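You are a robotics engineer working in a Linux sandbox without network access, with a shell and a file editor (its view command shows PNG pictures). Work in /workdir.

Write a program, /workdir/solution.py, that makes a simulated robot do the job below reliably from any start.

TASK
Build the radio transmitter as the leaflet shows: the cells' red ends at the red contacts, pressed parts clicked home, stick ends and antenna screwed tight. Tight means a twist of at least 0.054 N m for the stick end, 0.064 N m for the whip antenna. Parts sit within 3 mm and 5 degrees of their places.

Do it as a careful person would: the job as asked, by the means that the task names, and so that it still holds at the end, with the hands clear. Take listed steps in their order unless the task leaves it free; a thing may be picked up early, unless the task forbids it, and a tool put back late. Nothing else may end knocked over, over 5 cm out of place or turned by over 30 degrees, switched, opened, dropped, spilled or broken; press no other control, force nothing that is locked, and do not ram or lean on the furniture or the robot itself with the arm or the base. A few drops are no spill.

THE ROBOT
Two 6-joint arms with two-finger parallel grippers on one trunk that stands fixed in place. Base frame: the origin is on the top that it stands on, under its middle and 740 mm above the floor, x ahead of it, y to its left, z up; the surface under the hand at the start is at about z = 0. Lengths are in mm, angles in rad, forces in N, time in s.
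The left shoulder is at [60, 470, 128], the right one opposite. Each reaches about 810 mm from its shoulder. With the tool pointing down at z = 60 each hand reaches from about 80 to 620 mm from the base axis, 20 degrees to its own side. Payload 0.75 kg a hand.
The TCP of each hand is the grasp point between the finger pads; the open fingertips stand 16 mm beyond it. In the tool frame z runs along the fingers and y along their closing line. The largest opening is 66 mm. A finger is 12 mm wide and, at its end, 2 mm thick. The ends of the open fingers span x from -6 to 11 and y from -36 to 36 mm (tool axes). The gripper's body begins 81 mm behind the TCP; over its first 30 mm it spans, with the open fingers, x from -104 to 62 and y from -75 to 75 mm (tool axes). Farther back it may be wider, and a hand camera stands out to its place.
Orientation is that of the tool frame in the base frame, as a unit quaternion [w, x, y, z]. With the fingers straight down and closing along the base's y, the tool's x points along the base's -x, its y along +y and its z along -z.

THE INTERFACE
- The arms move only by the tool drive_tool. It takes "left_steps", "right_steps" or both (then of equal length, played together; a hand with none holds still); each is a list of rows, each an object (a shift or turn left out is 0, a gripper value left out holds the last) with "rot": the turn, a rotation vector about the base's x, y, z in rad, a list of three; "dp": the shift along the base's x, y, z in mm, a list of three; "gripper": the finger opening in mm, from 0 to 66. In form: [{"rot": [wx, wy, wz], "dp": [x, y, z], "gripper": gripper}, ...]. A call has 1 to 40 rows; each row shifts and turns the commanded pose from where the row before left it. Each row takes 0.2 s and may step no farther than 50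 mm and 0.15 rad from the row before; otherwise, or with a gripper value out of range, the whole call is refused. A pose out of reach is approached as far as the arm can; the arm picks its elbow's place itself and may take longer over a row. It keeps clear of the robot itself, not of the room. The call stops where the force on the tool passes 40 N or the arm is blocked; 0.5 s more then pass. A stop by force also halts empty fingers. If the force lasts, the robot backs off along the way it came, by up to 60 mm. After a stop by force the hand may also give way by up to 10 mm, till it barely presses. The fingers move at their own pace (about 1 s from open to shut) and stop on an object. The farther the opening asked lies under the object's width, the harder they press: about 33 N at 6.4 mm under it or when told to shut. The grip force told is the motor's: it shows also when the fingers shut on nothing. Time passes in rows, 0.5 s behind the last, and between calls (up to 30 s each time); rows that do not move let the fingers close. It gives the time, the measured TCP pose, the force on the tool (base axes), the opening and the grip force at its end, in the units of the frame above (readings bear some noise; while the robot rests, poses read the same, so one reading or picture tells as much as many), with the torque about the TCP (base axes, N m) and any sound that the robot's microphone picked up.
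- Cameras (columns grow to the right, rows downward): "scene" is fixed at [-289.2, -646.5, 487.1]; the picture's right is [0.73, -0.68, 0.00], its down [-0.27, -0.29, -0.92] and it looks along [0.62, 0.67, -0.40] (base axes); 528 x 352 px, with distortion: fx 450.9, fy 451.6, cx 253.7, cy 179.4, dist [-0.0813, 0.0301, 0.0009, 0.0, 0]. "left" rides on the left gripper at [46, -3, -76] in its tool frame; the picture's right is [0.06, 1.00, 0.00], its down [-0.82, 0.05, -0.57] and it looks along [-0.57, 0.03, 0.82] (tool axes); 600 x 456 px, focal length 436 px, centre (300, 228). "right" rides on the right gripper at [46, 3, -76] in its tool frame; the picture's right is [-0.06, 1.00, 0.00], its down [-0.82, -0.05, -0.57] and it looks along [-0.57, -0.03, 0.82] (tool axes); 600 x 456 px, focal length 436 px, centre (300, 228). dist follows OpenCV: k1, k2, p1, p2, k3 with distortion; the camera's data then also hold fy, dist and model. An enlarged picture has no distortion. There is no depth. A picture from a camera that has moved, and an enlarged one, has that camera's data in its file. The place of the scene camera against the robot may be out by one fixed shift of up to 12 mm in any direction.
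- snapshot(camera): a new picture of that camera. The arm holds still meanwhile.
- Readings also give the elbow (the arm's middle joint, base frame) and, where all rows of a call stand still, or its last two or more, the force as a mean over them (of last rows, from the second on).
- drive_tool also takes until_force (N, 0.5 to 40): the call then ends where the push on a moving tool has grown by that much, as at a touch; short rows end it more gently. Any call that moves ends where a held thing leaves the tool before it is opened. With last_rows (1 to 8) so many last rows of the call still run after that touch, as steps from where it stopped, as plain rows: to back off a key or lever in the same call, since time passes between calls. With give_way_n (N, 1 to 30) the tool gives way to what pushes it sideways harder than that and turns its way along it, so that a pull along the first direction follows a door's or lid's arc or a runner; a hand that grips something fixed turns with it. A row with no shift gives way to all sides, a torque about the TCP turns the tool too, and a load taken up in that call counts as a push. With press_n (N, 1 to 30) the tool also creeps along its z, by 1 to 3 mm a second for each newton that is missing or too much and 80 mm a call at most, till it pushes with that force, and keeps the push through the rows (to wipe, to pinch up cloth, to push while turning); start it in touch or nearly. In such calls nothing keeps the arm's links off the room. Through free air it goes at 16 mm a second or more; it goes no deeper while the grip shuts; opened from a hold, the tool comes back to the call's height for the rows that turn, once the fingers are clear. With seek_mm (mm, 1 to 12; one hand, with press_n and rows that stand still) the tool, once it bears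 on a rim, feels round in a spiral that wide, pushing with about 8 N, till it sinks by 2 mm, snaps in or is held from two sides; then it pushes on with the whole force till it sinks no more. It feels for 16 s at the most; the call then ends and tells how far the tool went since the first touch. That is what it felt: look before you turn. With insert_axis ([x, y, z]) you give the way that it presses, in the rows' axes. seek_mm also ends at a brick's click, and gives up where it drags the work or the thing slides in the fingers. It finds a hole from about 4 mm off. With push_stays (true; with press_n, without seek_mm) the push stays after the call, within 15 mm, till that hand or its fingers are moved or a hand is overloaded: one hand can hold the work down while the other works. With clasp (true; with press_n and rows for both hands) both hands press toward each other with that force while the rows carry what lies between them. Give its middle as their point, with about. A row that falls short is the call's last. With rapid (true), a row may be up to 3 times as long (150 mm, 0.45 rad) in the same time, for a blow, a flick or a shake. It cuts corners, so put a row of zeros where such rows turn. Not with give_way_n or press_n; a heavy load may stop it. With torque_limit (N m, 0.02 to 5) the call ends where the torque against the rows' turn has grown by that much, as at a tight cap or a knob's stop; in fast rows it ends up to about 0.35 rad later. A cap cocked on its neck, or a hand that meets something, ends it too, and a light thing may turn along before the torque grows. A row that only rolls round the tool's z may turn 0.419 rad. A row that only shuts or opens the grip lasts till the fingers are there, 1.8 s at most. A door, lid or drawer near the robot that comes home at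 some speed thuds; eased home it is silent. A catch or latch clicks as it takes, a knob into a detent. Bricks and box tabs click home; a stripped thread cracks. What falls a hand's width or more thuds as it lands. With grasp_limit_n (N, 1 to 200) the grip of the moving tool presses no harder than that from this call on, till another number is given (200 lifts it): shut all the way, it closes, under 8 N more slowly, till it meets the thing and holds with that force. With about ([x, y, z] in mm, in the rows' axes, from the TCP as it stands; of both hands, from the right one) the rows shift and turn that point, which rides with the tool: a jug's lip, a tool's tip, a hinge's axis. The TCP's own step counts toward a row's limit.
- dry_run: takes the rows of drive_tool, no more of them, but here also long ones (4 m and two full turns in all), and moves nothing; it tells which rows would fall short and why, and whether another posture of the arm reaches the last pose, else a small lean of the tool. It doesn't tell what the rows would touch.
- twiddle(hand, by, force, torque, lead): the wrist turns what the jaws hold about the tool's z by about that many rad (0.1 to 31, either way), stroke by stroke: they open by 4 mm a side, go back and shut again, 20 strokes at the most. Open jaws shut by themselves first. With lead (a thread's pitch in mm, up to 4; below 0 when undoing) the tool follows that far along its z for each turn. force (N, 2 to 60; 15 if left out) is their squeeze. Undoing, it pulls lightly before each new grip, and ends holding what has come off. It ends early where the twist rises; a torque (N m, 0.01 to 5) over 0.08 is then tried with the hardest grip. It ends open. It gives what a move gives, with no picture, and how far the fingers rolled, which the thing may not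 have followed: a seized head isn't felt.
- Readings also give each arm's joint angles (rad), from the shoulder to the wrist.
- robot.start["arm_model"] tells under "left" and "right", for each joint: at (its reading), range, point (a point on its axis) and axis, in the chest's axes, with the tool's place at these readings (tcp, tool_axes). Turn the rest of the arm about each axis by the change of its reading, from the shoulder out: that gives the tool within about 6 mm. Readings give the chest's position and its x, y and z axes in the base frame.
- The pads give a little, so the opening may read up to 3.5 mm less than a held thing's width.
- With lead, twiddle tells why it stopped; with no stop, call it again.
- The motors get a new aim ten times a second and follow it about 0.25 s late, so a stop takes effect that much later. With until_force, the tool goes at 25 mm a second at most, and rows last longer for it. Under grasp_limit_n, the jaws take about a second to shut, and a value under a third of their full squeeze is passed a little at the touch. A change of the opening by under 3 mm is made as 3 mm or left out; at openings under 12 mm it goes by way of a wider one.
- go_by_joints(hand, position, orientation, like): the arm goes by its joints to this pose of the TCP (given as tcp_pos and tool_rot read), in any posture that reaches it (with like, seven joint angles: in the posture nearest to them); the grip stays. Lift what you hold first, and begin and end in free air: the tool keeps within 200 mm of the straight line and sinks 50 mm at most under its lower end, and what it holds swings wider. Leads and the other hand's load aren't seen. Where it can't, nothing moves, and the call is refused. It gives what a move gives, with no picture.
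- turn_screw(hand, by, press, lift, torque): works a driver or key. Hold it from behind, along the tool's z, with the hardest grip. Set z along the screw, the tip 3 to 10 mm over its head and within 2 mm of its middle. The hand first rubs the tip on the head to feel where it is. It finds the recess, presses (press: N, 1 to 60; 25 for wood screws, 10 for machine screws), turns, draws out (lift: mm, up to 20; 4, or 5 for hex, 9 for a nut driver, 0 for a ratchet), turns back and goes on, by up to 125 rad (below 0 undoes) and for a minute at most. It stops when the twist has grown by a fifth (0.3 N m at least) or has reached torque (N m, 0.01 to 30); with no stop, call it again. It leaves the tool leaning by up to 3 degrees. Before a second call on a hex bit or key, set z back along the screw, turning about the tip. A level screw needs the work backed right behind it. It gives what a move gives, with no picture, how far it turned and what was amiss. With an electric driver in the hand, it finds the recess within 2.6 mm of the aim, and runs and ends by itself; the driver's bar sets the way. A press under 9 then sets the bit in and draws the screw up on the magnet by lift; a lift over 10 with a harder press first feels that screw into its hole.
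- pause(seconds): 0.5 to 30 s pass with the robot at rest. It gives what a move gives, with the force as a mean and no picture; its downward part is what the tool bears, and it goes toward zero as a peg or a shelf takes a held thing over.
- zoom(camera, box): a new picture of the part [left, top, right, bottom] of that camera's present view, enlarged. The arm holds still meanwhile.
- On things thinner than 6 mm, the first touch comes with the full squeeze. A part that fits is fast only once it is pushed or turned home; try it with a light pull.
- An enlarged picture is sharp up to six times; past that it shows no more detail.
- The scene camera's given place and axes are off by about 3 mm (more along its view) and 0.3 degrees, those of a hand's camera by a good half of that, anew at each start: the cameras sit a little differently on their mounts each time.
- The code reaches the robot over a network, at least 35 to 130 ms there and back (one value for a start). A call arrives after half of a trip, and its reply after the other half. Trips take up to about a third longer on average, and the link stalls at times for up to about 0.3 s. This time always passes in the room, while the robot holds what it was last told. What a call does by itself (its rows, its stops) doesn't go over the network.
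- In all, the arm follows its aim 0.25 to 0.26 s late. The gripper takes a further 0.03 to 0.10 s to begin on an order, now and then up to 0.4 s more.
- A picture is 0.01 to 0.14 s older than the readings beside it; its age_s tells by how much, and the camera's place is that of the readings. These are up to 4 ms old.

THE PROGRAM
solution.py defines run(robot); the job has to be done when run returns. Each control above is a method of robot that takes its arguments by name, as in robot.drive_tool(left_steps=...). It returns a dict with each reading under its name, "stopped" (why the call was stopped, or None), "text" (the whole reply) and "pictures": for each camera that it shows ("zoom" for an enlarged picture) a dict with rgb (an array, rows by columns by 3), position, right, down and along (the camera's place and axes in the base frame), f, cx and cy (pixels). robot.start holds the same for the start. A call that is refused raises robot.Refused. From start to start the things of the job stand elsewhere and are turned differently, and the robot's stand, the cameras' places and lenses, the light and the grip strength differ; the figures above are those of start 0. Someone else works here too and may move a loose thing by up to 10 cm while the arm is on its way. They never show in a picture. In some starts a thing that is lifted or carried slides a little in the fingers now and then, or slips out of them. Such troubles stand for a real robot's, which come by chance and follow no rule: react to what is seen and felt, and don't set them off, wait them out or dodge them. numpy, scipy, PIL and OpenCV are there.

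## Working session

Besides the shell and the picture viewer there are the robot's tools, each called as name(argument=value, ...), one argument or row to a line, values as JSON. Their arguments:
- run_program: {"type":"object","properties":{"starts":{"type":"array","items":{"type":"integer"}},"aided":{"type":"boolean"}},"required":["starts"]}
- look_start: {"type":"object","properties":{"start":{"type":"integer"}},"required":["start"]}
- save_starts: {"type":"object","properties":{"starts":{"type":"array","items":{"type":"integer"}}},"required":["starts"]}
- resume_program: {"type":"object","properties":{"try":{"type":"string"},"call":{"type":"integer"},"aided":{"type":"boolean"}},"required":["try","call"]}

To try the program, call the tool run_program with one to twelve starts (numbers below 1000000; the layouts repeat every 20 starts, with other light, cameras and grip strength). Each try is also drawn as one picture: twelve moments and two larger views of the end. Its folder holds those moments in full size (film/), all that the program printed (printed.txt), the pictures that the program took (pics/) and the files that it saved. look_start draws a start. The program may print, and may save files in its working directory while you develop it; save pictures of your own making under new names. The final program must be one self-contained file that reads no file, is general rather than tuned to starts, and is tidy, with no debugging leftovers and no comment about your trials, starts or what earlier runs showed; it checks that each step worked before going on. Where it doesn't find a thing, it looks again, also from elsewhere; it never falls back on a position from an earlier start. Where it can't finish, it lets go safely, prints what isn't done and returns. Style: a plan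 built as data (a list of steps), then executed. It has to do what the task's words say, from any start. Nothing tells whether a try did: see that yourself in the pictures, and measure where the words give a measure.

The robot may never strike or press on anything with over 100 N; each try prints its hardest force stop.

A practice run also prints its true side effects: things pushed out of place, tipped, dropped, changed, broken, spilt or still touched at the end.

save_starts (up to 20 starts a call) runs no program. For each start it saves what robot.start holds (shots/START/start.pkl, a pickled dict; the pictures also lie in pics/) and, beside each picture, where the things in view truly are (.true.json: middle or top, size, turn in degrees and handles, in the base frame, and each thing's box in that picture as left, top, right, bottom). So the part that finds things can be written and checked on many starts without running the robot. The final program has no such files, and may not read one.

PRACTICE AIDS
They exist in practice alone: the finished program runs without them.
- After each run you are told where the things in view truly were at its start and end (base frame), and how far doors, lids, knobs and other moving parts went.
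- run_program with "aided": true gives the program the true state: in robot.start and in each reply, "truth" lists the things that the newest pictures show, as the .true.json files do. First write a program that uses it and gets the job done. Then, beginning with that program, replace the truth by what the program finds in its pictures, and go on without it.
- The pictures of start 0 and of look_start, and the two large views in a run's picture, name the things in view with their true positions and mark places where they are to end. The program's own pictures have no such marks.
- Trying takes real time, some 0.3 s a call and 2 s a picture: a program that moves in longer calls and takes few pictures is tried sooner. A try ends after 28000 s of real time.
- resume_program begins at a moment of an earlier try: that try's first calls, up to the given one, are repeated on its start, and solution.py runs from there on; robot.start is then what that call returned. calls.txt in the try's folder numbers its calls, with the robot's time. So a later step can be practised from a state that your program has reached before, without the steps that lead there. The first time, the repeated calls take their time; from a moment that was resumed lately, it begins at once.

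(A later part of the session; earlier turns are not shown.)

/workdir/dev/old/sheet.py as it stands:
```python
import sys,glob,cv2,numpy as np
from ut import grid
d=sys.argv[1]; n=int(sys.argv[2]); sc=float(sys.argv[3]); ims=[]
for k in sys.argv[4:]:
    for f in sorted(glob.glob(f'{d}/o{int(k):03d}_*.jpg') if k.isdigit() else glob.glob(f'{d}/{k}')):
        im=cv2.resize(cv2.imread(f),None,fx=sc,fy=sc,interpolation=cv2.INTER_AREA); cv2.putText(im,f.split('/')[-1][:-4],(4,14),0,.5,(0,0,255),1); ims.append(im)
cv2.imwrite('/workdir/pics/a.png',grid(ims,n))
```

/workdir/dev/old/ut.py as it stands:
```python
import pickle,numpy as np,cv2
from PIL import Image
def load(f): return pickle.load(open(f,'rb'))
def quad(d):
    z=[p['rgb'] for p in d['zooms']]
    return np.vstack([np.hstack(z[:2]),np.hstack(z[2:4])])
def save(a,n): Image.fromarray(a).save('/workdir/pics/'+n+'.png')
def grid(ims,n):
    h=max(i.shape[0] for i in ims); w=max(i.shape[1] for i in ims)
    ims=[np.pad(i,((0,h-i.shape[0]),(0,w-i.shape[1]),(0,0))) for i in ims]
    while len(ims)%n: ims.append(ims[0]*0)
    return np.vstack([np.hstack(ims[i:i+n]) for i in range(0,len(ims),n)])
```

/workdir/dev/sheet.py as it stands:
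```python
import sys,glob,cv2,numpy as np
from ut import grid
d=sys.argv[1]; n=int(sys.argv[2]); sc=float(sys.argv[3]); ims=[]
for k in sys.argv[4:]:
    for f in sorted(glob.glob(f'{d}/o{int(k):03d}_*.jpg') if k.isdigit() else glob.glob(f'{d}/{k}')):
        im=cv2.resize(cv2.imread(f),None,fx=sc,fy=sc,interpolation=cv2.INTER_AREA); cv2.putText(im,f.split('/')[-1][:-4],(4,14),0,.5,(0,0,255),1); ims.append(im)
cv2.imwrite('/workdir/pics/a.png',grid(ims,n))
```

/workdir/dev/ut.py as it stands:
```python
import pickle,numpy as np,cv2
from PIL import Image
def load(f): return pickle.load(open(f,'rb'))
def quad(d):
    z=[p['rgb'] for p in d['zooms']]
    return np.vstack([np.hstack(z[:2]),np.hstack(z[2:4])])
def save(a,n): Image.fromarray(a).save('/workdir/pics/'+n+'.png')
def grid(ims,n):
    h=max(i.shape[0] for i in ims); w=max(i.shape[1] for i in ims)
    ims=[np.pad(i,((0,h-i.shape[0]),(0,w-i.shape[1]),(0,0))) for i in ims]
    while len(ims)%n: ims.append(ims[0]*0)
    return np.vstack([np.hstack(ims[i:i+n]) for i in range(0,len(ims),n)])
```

```bash
cd /workdir; awk '/===== whip/,0' runs/037_start69/log.txt | grep -v -E "  press|STATE|pic " | cut -c1-150 | sed -n '18,120p' | sed 's/  */ /g'
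```

```text
 aim [ -0.46 0.89 -13.55 0.08 0.33 -0. ]
 down 11.5 [ 0.59 -0.54 -0.68 -0.23 -0.34 -0. ] [ 0.4 -1.6 2. ] 0.0
 down 10.6 [ 0.53 -0.66 0.11 -0.23 -0.34 -0. ] [ 0.2 -1.2 3.3] 0.3
 down 9.8 [ 0.21 0.07 -0.37 -0.22 -0.35 -0.02] [-0.3 -0.6 2.4] 0.0
 down 7.5 [-0.05 0.48 0.39 -0.27 -0.31 -0.09] [-0.1 -1. 1.4] 0.0
 down 5.5 [ 0.01 0.72 1.48 -0.09 -0.39 -0.08] [0.5 0.9 2.4] 0.0
pressed 2.11 []
sight [0.82] 140 [-0.15 -0.11 0.35 -0.01 -0.04 -0.19]
 down 14 [ 0.26 3.11 6.55 0.78 -0.5 0.18] [3.3 5.5 1.4] 0.0
 down 7 [-0.51 -0.61 2.69 1.06 -0.67 0.08] [2.3 4. 2.2] 0.0
 down 3 [-0.03 0.22 3.05 1.32 -0.8 0.07] [0.4 0.4 2.3] 0.0
 down 0 [-0.03 0.16 -0.14 1.36 -0.82 0.07] [0.6 1. 4. ] 1.0
regrip 13.3 [-0.56 -0.48 -0.91 1.08 -0.76 -0.11]
 twist 1.8 0.04 [257.67 -73.79 54.96] [-1.9 -2.1 6.9] 13.3
 twist 3.6 0.04 [263.29 -76.53 54.66] [ 1.6 5.6 11.4] 13.3
 twist 5.4 0.05 [259.23 -81.2 53.65] [-1.6 -2.1 8.6] 13.3
sight [0.78] 128 [ 0.04 -0.56 0.14 -0.01 -0.04 -0.21]
 down 14 [ 0.12 2.33 5.98 0.61 -0.53 0.36] [ 2.7 6.8 -0.7] 0.0
 down 7 [ 1.32 2.17 6.15 1.44 -0.98 0.24] [1.8 2.1 2.4] 0.0
 down 3 [-0.16 -0.91 1.42 1.59 -1.05 0.24] [0.9 1.6 1.5] 0.0
 down 0 [ 0.1 -0.54 0.5 1.52 -1.02 0.24] [0. 0.9 2.3] 0.0
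regrip 13.3 [ 0.42 -0.11 -0. 1.7 -0.98 0.17]
 twist 7.2 0.06 [258.09 -74.91 56.27] [-0.1 0.1 4.2] 13.3
 twist 9.0 -0.06 [261.8 -77.48 55.57] [ 2.7 4.4 11.5] 13.3
 twist 10.8 0.01 [258.95 -80.62 54.7 ] [ 1.1 2.6 12.3] 13.3
sight [0.76] 132 [ 0.28 -0.56 0.15 -0.02 -0.02 -0.22]
 down 14 [ 0.07 3.24 4.72 0.55 -0.64 0.69] [-0.1 0.9 3.1] 0.1
 down 7 [-0.25 0.9 0.51 0.54 -0.62 0.6 ] [-0.2 2.3 3.1] 0.0
 down 3 [ 0.64 -0.24 -0.36 0.57 -0.64 0.43] [-0.5 0.5 3.1] 0.0
 down 0 [ 0.7 -0.56 0.61 0.52 -0.62 0.42] [1.4 1.4 3.5] 0.4
regrip 13.3 [-0.07 -0.31 -0.33 0.57 -0.27 0.2 ]
 twist 12.6 -0.02 [257.61 -74.51 56.01] [-1. -2.6 6.7] 13.3
 twist 13.95 0.02 [262.11 -75.78 55.6 ] [-1.9 -3.2 7.3] 13.3
 twist 15.3 0.06 [262.24 -80.23 55.27] [ 1.7 3.7 11. ] 13.3
 twist 16.22 0.05 [259.03 -81.31 54.99] [ 1.1 3.4 10.3] 13.3
sight [0.74] 125 [-0.01 -0.22 -0.16 0. -0.05 0.02]
 down 14 [ 1.94 5.25 12.64 1.05 -0.79 -0.18] [1.8 4.2 1.4] 0.0
TROUBLE whip antenna the fingers met something beside the whip antenna
case? right 0.61 0.9 198 [249.85 -24.76 0.79] -170.98
sight [0.73] 121 [ 0.97 -0.03 -0.62 0.01 -0.03 -0.1 ]
 down 14 [ 1.88 -0.38 -0.65 -0.04 -0.05 -0.24] [1.9 1.7 2.1] 0.0
 down 7 [ 0.24 0.49 -0.12 -0.01 -0.04 -0.42] [0.3 1. 2.3] 0.0
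 down 3 [-0.88 0.2 -0.04 0. -0.09 -0.39] [-0.2 1.2 2.9] 0.0
 down 0 [-0.66 0.84 -0.62 -0.02 -0.07 -0.49] [0.1 0.7 3.6] 0.5
regrip 13.3 [-0.22 0.29 -1.32 -0.15 -0.28 -0.34]
 twist 17.57 -0.01 [256.6 -75.76 54.56] [-0.2 0.2 9. ] 13.3
 twist 18.92 0.07 [260.53 -75.74 53.87] [1.3 0. 9.1] 13.9
 twist 20.27 0.09 [260.43 -78.33 50. ] [4. 8. 7.2] 13.6
 twist 21.62 0.12 [259.08 -81.06 49.07] [5. 9.7 5.8] 13.3
tight? 21.62 0.04 0.04
sight [0.8] 128 [-0.3 -0.95 -0.05 -0.02 -0.06 -0.53]
 down 14 [ 1.49 4.23 6.31 0.66 -0.69 0.3 ] [2.1 4.7 1.7] 0.0
 down 7 [ 0.44 -0.19 1.38 0.84 -0.76 0.16] [1.8 4.3 2.7] 0.0
 down 3 [ 0.75 0.58 3.53 1.25 -0.96 0.17] [0.4 1.8 3.9] 1.2
 down 0 [ 0.48 -0.36 -0.17 1.3 -1. 0.16] [0. 0.9 2. ] 0.0
regrip 13.3 [-0.2 -0.09 -0.71 1.37 -1.04 0.26]
 twist 22.97 0.13 [249.76 -76.13 54.95] [-0.5 4. 7.2] 12.2
tight? 22.97 0.04 0.06
TROUBLE whip antenna the whip antenna slipped out of the fingers
 SAID right heard: pop, thud
case? right 0.66 0.84 168 [278.07 -73.55 5.46] 120.94
sight [0.46 0.47 0.44] 185 [ 0.72 -0.08 0.1 -0.08 0.02 -1.06]
 down 14 [ 0.8 -1. -0.23 0.42 -0.03 0.07] [0.8 1.1 2.6] 0.0
 down 7 [-0.36 -0.2 -0.43 0.4 -0.03 0.1 ] [1.2 1.7 2.7] 0.1
 down 3 [-0.81 0.55 0.69 0.44 -0.05 0.09] [0.6 1.4 2.2] 0.0
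 down 0 [-0.87 0.14 -0.84 0.51 -0.09 0.08] [0.6 0.8 2.2] 0.0
regrip 13.9 [-1.52 -0.59 -3.46 -0.07 -0.02 0.01]
 twist 24.32 0.02 [221.37 -95.33 56.92] [-1.4 0.4 4. ] 9.2
 SAID right stopped in row 7 (right hand): the held thing left the tool; the commanded pose is now the measured one
TROUBLE whip antenna the whip antenna slipped out of the fingers
case? right 0.61 0.72 152 [262.53 -87.3 4.62] 128.53
sight [0.45 0.48 0.47] 179 [ 0.4 -1.07 0.38 -0.06 0.01 -1.43]
 down 14 [-0.23 -0.02 0.22 0.17 0.2 -0.43] [-0.4 1.7 3.4] 0.8
 down 7 [-0.09 -0.62 0.19 0.05 0.23 -0.47] [0.9 1. 4. ] 1.3
 down 3 [ 0.23 0.49 0.34 0.11 0.21 -0.57] [0.6 1.5 3. ] 0.3
 down 0 [ 0.42 0.07 0.82 0.13 0.18 -0.61] [-0.2 1.1 3. ] 0.3
regrip 13.9 [-0.94 0.76 -0.08 0.12 0.27 -0.47]
 twist 25.67 0.08 [ 210.08 -114.98 59.12] [-1.2 4.5 5.7] 13.3
TROUBLE whip antenna the whip antenna slipped out of the fingers
case? right 0.5 0.67 122 [ 259.49 -130.06 5.33] 93.25
sight [0.46 0.53 0.53] 135 [ 0.24 -1.58 0.25 -0.02 0.03 -0.85]
 down 14 [-0.56 -0.24 -2. -0.53 0.27 0.09] [-1.3 -4.8 0.1] 0.0
 down 7 [ 1.3 0.76 2.13 -0.47 0.17 0.19] [-1.2 -2.1 2.4] 0.0
 down 3 [ 1.59 1.88 2.67 -0.14 0.03 0.1 ] [-0.1 0.9 3.8] 1.2
 down 0 [ 1.1 -0.01 0.19 -0.13 0.01 0.07] [-0.4 0.7 3.8] 1.1
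regrip 13.3 [-0.95 0.92 -0.82 -0.06 -0.03 0.44]
 twist 27.02 0.13 [ 199.72 -130.7 58.57] [-0.3 1.6 6.4] 13.9
tight? 27.02 0.04 0.06
 twist 28.37 0.27 [ 205.24 -133.65 57.61] [-2.3 -4.3 3.5] 13.9
tight? 28.37 0.04 0.14
sight [0.67] 319 [-1.27 -0.89 0.88 -0.05 -0.06 1.26]
set 0.7 97 [ 0.8 -0.03 -0.1 -1.8 2.84 -0.01]
===== end real 1333 cpu 51 sim 1186.3
```

View /workdir/runs/037_start69/film.png

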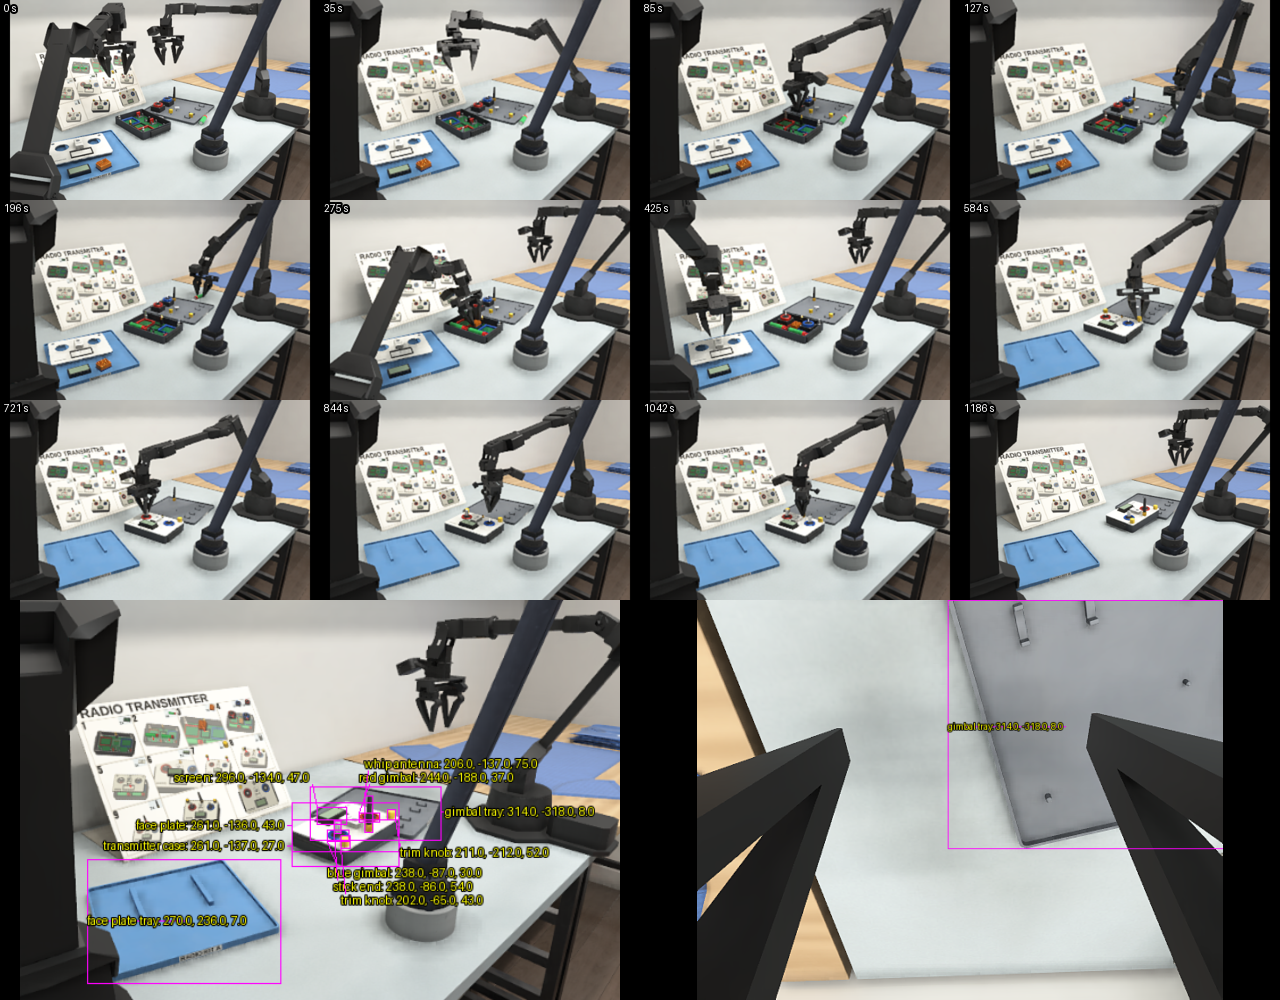

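```bash
cd /workdir; cat > dev/T.sh <<'E'
#!/bin/bash
python3 - "$@" <<'P'
import re,sys,glob
for n in sys.argv[1:]:
  for d in sorted(glob.glob('/workdir/runs/%s*'%n)):
    try: L=open(d+'/log.txt').read().splitlines()
    except: continue
    out=None
    for l in L+['=====']:
        w=l.replace('[',' ').replace(']',' ').split()
        if l.startswith('====='):
            if out and len(out)>1: print(d[-11:],' '.join(out))
            out=[l[6:11]] ; z0=None
        elif w and w[0]=='regrip': out.append('|'); z0=None; k=0
        elif w and w[0]=='twist':
            t,m,z=float(w[1]),float(w[2]),float(w[5])
            if t<17: out.append('%d'%round(m*100))
            else: out.append('%.1f:%d(z%.0f f%.0f)'%(t,round(m*100),z,float(w[8])))
        elif w and w[0]=='tight?': out.append('T%d'%round(100*(float(w[2])+float(w[3]))))
        elif w and w[0]=='TROUBLE' and out and len(out)>1: out.append('!'+' '.join(w[-4:]))
P
E
chmod +x dev/T.sh; dev/T.sh 032 033 035 037 | cut -c1-330
```

```text
032_start41 first | 2 2 3 | 3 -2 5 | 7 4 1 8 T2 | 17.6:2(z61 f6) 18.9:4(z61 f4) 20.3:9(z58 f5) T12
032_start41 secon | 6 5 4 | 9 0 -3 | 4 1 4 -1 | 17.6:7(z63 f8) 18.9:11(z63 f8) T5 20.3:12(z61 f7) T9 21.6:16(z57 f5) T15
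032_start41 whip  | 5 6 -1 | 0 8 -1 | -2 0 1 1 | 17.6:0(z55 f8) 18.9:13(z55 f6) T12
033_start42 first | 2 7 1 | 2 1 5 | 9 T4 4 -2 5 | 17.6:4(z65 f10) 18.9:7(z64 f8) 20.3:19(z60 f8) T16
033_start42 secon | -2 5 3 | 5 3 -2 | 4 2 5 -1 | 17.6:8(z62 f7) 18.9:17(z62 f7) T15
033_start42 whip  | 7 -2 1 | -1 -3 3 | 7 T5 3 -1 5 | 17.6:5(z55 f6) 18.9:15(z55 f6) T12
033_start43 first | 4 2 5 | 6 3 -1 | 5 -2 1 4 | 17.6:6(z63 f7) 18.9:13(z62 f8) T17
033_start43 secon | 11 5 -1 | 2 1 4 | -3 5 2 -2 | 17.6:-1(z60 f9) 18.9:6(z60 f8) 20.3:4(z57 f5) 21.6:4(z54 f3) | 23.0:18(z59 f4) T15
033_start43 whip  | 1 2 -1 | 5 0 -6 | 4 6 6 -2 | 17.6:7(z57 f8) T6 18.9:16(z57 f11) T13
035_start46 first | 8 8 -1 | 7 7 3 | 5 5 5 4 | 17.6:8(z62 f7) 18.9:17(z62 f6) T15 20.3:6(z59 f10) 21.6:5(z55 f2) | 23.0:11(z60 f5) 24.3:15(z58 f4) T15
035_start46 secon | 5 11 -1 | 9 9 7 | 2 7 8 3 | 17.6:5(z62 f6) 18.9:8(z62 f5) 20.3:15(z59 f6) T15 21.6:0(z57 f5) | 23.0:5(z63 f6) 24.3:22(z61 f6) T16
035_start46 whip  | 3 1 2 | 11 5 3 | 1 6 1 2 | 17.6:4(z54 f7) 18.9:18(z54 f4) T9 20.3:13(z52 f10) T9 21.6:34(z49 f10) T28
035_start48 first | -1 6 -4 | 2 3 -1 | 2 0 5 0 | 17.6:4(z62 f6) 18.9:-3(z60 f9) 20.3:2(z58 f5) 21.6:10(z55 f2) T8
035_start48 secon | 0 5 0 | 9 0 5 | 6 -4 1 5 | 17.6:7(z62 f6) 18.9:8(z61 f6) T3 20.3:14(z59 f6) T16
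035_start49 first | 1 6 7 | 6 2 7 | 5 -1 4 -3 | 17.6:-3(z62 f8) 18.9:8(z61 f5) 20.3:1(z59 f10) 21.6:1(z57 f5) | 23.0:8(z64 f6) 24.3:9(z61 f5) 25.7:6(z59 f6) !out of the fingers | 27.0:17(z59 f5) T13 28.4:18(z58 f4) T17
037_start50 first | 2 5 4 | 5 6 4 | 7 2 4 5 | 17.6:3(z62 f7) 18.9:16(z61 f5) T11 20.3:5(z58 f7) 21.6:3(z56 f4) | 23.0:13(z64 f8) T14
037_start50 secon | 10 7 3 | 4 5 7 | 7 4 1 3 | 17.6:5(z64 f12) 18.9:20(z64 f10) T15
037_start50 whip  | 7 8 5 | 9 11 2 | 0 6 3 7 | 17.6:6(z53 f8) 18.9:19(z53 f8) T21
037_start51 first | 5 3 3 | 3 -1 4 | 2 0 5 2 | 17.6:2(z61 f4) 18.9:20(z61 f4) T16
037_start51 secon | 3 5 4 | 2 -1 1 | 6 7 3 4 | 17.6:2(z61 f6) 18.9:8(z61 f7) T8 20.3:11(z58 f5) T12
037_start51 whip  | 3 9 5 | 4 6 7 !beside the whip antenna | 0 3 4 5 | 17.6:-4(z54 f8) 18.9:8(z53 f7) 20.3:7(z51 f9) 21.6:28(z49 f7) T23
037_start52 first | 8 6 8 | 3 3 3 | -1 5 4 0 | 17.6:-1(z60 f5) 18.9:12(z60 f5) T10 20.3:3(z58 f6) 21.6:5(z56 f5) | 23.0:14(z60 f4) T12
037_start52 secon | 4 6 2 | 4 0 6 | 3 3 6 1 | 17.6:5(z64 f6) 18.9:14(z64 f6) T13
037_start52 whip  | -2 8 5 | 6 -2 -5 | -2 3 6 -6 | 17.6:7(z55 f7) 18.9:10(z55 f7) T12
037_start53 first | -1 1 -1 | 5 3 1 | 4 3 2 3 | 17.6:3(z60 f7) 18.9:16(z60 f5) T15
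037_start53 secon | 4 1 1 | 2 -2 1 | -3 3 3 5 | 17.6:4(z62 f8) 18.9:10(z62 f6) T11
037_start53 whip  | 0 4 2 | 3 0 -1 | 2 4 0 8 T3 | 17.6:5(z55 f11) 19.0:13(z53 f9) T-1 20.3:23(z51 f6) T20
037_start64 first | -2 2 4 | 0 3 2 | 3 6 2 -2 | 17.6:-2(z63 f8) 18.9:14(z64 f2) T13
037_start64 secon | 8 -1 !out of the fingers | !has left its thread !beside the stick end !not to be seen !not to be seen !not to be seen
037_start69 first | 5 5 1 | 6 4 1 | -1 1 2 1 | 17.6:6(z64 f0) 18.9:18(z64 f1) T14
037_start69 secon | 1 3 -4 | 4 0 2 | 2 2 -1 -1 | 17.6:7(z62 f7) T5 18.9:6(z61 f4) 20.3:12(z59 f5) T10
037_start69 whip  | 4 4 5 | 6 -6 1 | -2 2 6 5 !beside the whip antenna | 17.6:-1(z55 f9) 18.9:7(z54 f9) 20.3:9(z50 f7) 21.6:12(z49 f6) T8 | 23.0:13(z55 f7) T10 !out of the fingers | 24.3:2(z57 f4) !out of the fingers | 25.7:8(z59 f6) !out of the fingers | 27.0:13(z59 f6) T10 28.4:27(z58 f4) T18
```

```bash
cd /workdir; grep -l "torque_limit" runs/*/solution.py dev/*.py dev/old*/* 2>/dev/null | tr '\n' ' '; echo; grep -h "torque_limit" runs/*/solution.py | sort | uniq -c | cut -c1-220; for d in $(grep -l "torque_limit" runs/*/solution.py | xargs -n1 dirname | tail -3); do echo $d; cat $d/log.txt $d/printed.txt 2>/dev/null | grep -i -E "twist|torque|turn" | cut -c1-170 | tail -14; done
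```

```text
runs/026_start0/solution.py dev/e9.py dev/old/e9.py 
      1                 r=turn(arm,part,1.05,.15,s,3,torque_limit=.05); note('  ',arm.read[5],arm.tool[:3,3],arm.force,r['right_torque'],arm.width,tr(robot,'stick'))
runs/026_start0
   SAID right stopped in row 4 (right hand): the torque grew by the amount asked; the commanded pose is now the measured one
```

```bash
cd /workdir; awk '/===== second stick/,0' runs/037_start64/log.txt | grep -v -E "STATE|painted|candid" | cut -c1-150 | sed 's/  */ /g' | paste -sd' ' | sed 's/ pic \([0-9]*\) / #\1\n/g' | cut -c1-900 | sed -n '4,17p'; grep STATE runs/037_start64/log.txt | tail -2;  grep STATE runs/037_start69/log.txt | tail -3
```

```text
ends [0.177, 0.28] [ 311.03 -253.48 5.89] 157.29 lean grasp 16.0 0.19 spot 0.7 [ 330. -354.09 9.85] hover [7. 7.] 0.86 100 [0.67 0.8 0. 0. 0. 0.04] [ 311.7 -252.68 5.89] [ 0. 0. -22.69]  #112
 down 15 [ 1.23 -1.7 0.6 -0.3 -0.38 -0.59] [1.2 0. 3.3] 1.3  down 5 [ 0.76 -0.51 0.03 -0.34 -0.52 -0.72] [1. 1.1 2.8] 0.6  down 0 [-0.15 0.53 0.55 -0.43 -0.54 -0.79] [1.2 0.2 3.1] 0.9 gripped 10.6 12 [0.1 0.8 2.6]  down 14 [-0.28 0.44 0.09 0.07 -0.2 -0.07] [ 1.8 -0.6 3.1] 0.3  down 9 [ 0.59 -0.07 -0.29 -0. -0.22 -0.07] [1. 0.8 4.2] 1.1  SAID right stopped in row 8 (right hand): the force on the tool changed by as much as was asked; the commanded pose now lies on the row's line, as  set down [ 1.14 -1.21 0.38 -0.01 -0.21 -0.28] [ 2.5 0.3 -0.2] stopped in row 8 (right hand): the force on the tool changed by as much as was asked;  inspect stick end 0.0 [ 331.23 -361.22 0. ] [ 0.67 0. 0.01 0.01 0.73 0.6 -0. -0.05 -0.05 0.69] 0.73 99 [ 330.25 -363.07 -0.16] [ -0.   #113
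choose 0.29 12 [-2.12 -2.12 23. ] [0.71 0.71 0. ] [-1. 0. 0.] pick alone 0.36 hover [7. 7.] 0.7 126 [-0.18 0.42 -0.36 -0.11 -0.02 -0.63] [ 330.08 -362.65 -0.52] [ -0.07 -0.11 -89.93]  #114
 down 15 [ 0.55 -1.31 -0.93 -0.22 0.08 -0.2 ] [0.5 0.8 1.5] 0.0  down 5 [ 0.46 0.27 -0.03 -0.51 0.05 -0.24] [1.4 0.2 3.2] 0.1  down 0 [-0.01 0.1 0.3 -0.52 0.07 -0.46] [2.1 0.3 3.3] 0.2 gripped 10.6 12 [ 0.2 -0.2 5.4] in hand 0.75 79 [-0.1 0.14 5.83 0.29 5.36 -0.11] [ 2.85 -0.05 29.15] 10.6  #115
sight [0.83] 172 [-0.74 0.37 -0.16 0.01 -0.02 -0.1 ]  #116
 down 29 [ 1.61 -0.06 -0.58 4.43 -2.58 0.05] [-2.9 -9.3 -0.7] 0.0  down 21 [ 2.54 2.93 4.76 5.28 -2.87 -0.12] [0.7 0.6 3.6] 0.5  down 15 [ 0.34 -0.01 -1.36 5.13 -2.82 -0.39] [0.5 1.6 3. ] 0.0 in hand 0.69 74 [-0.19 0.23 0.73 -0.21 0.18 0. ] [ 2.66 0.18 29.88] 10.6  #117
sight [0.83] 166 [ 0.12 -0.14 -0.33 0.02 -0.02 0.06]  #118
 aim [ 1.17 0.66 -12.91 -5.15 2.91 0.01] in hand 0.89 96 [-0.45 -0.14 1.51 -0.61 0.96 0.02] [ 2.2 0.04 31.39] 10.6  #119
sight [0.84] 163 [ 0.04 0.21 0.09 -0.04 -0.02 -0.08]  #120
 down 29 [ 0.48 -0.76 0.7 0.01 -0.42 0.17] [ -3.6 -10.7 -1.7] 0.0  down 21 [ 1.61 2.88 4.07 0.59 -0.61 0.15] [-0.4 0.4 3.1] 0.1  down 15 [ 0.28 -0.76 -3.68 0.28 -0.53 -0.01] [1.6 4.3 2.2] 0.0 in hand 0.86 92 [-0.15 0.05 0.19 -0.22 -0.16 -0.07] [ 2.06 0.09 31.58] 10.6  #121
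sight [0.81] 187 [ 0.05 -0.21 -0.01 -0.01 0. 0.04]  #122
 aim [ 0.58 0.89 -10.97 -0.15 0.4 -0. ]  down 12.5 [ 0.06 -0.61 -1.98 0.01 -0.59 0.07] [-0.8 -0.4 1.2] 0.0  down 11.6 [ 0.06 -0.61 -1.08 0.01 -0.59 0.07] [-2.8 -9.9 -1.5] 0.0  down 10.8 [ 0.23 -0.14 -0.14 -0.04 -0.57 0.08] [ -3.2 -10.5 -1.6] 0.0  down 8.5 [ 0.44 0.11 1.5 -0.02 -0.59 0.07] [-1.1 -4.7 0.6] 0.0  down 6.5 [ 1.02 2.05 2.48 0.47 -0.76 0.05] [0.7 1. 2.4] 0.2  press 0.0 7.32 [215.42 1.01] [0.6 0.2 3.5] 10.6  press 0.0 5.57 [215.14 1.06] [0.3 3.2 3.2] 10.6  press 0.04 4.13 [215.27 1.34] [1. 0.5 3.6] 10.6  press 0.0 2.42 [215.1 0.75] [0.8 1.3 3.5] 10.6  press 0.2 1.18 [215.44 1.19] [0. 1.7 3.2] 10.6  press 0.75 0.2 [215.32 1.07] [0.9 4.2 6.2] 10.6  press 1.8 -0.39 [215.49 2.09] [ 3. 8.2 11.3] 10.6  press 3.57 -0.37 [215.45 2.12] [-1.1 -2.8 6.9] 10.6  press 5.5 -0.44 [215.52 1.81] [-1.5 -5.6 9. ] 10.6  press 7.42 -0.5 [215.46 1.78] [-0.5 -1.5 10.7] 10.6 pressed -0.5 [] sight [0.77]
 down 14 [ 0.59 0.03 8.54 0.95 -0.29 -0.15] [1.6 5.2 1.3] 0.0  down 7 [ 0.77 0.7 4.84 1.46 -0.59 -0.34] [1. 1.1 3.1] 0.9  down 3 [-0.06 -0.47 0.4 1.53 -0.64 -0.49] [0.4 1.5 2.9] 0.0  down 0 [-0.14 0.12 -0.47 1.43 -0.6 -0.58] [1.5 0.6 3.1] 0.2 regrip 10.4 [ 0.12 0.07 -2.28 1.29 -0.78 -0.51]  twist 1.8 0.08 [211.63 -1.12 59.54] [-1.2 -4.2 5.4] 10.4  twist 3.6 -0.01 [218.48 -3.42 59.22] [2.1 1.5 9. ] 10.4  SAID right stopped in row 4 (right hand): the held thing left the tool; the commanded pose is now the measured one TROUBLE second stick end the stick end slipped out of the fingers case? right 0.59 0.85 164 [244.31 20.32 2.32] -172.86 sight [0.55 0.63 0.64] 181 [-1.03 -0.16 0.88 -0.08 0.07 1.44]  #124
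 down 14 [ 0.86 -0.11 -0.86 -0.06 -0.09 0. ] [0.8 1.3 2.9] 0.0  down 7 [ 0.9 -0.02 0.92 -0.05 -0.09 -0.11] [-0.4 1.3 3.1] 0.2  down 3 [ 0.71 -0.24 -0.1 -0.05 -0.09 -0.33] [1. 1.6 2.7] 0.0  down 0 [ 0.92 -0.05 0.28 -0.07 -0.09 -0.4 ] [0.1 1. 2.9] 0.0 regrip 2.5 [ 0.44 -0.17 -1.3 -0.11 0.04 -0.55] TROUBLE second stick end the stick end has left its thread case? right 0.59 0.92 195 [243.23 22.35 2.91] -174.04 case? right 0.57 0.9 199 [243.45 22.56 2.85] -174.08 inspect stick end 0.0 [249.65 -26.7 36. ] [ 0.41 0.39 0. 0. 0.13 0.34 0.33 -0.06 -0.06 0.2 0.43 0.33] 0.61 73 [248.13 -27.87 15.51]   #125
STATE 12 call 538
STATE 13 call 736
STATE 12 call 542
STATE 13 call 684
STATE 14 call 827
```

```bash
cd /workdir/dev; python3 sheet.py ../runs/037_start64 4 0.53 112 113 114 115 121 123 124 125; grep -n -B8 -A8 "torque grew" ../runs/026_start0/log.txt | cut -c1-150 | grep -v "pic"
```

```text
41-refit 0.54 [-2.09 -1.61  0.23  0.1  -0.2  -0.02]
42-   down 11 [ 0.46  2.24  5.42  0.29 -0.5   0.36] [0.  3.2 1.8]
43-   down 6 [ 0.01  0.97  2.69  0.71 -0.67  0.36] [0.  0.7 2.9]
44-   down 3 [-0.38 -0.19 -0.36  0.74 -0.68  0.36] [0.  1.6 3.1]
45-   down 0 [-0.37  0.31  0.8   0.7  -0.66  0.37] [-0.2  0.6  2.3]
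46-shut 11.4 11.4 [ 3.05  0.07 18.41]
47-leaned [227.01 -75.84  54.48] [-2.2 -2.1  7.5] [('trans', [250.0, -26.0, 22.0], 88.0, 0), ('stick', [228.0, -76.0, 52.0], 35.0, 0)]
48-   -1.65 [225.36 -70.14  53.56] [-1.8 -2.   4.2] [0.21, -0.03, 0.01] 11.3 [('trans', [250.0, -26.0, 22.0], 88.0, 0), ('stick', [228.0, -77.0, 52.0]
49:   SAID right stopped in row 4 (right hand): the torque grew by the amount asked; the commanded pose is now the measured one
50-   -1.23 [226.22 -68.35  54.05] [0.6 1.3 1.2] [-0.13, 0.03, -0.04] 11.3 [('trans', [250.0, -26.0, 22.0], 88.0, 0), ('stick', [228.0, -77.0, 53.0], 
51-STATE tight call 81
53-refit 0.48 [-0.15 -1.26  0.84  0.42 -0.02  0.03]
54-   down 11 [ 1.8   2.73  6.82  0.82 -0.21  0.17] [ 2.5  5.1 -1.2]
55-   down 6 [ 0.7   0.34  2.98  1.19 -0.37  0.17] [2.7 4.9 0.8]
56-   down 3 [ 0.3   0.08  2.16  1.56 -0.51  0.08] [0.7 1.3 1.8]
57-   down 0 [-0.12  1.11  3.43  1.9  -0.67  0.03] [ 0.9 -0.2  3.6]
```

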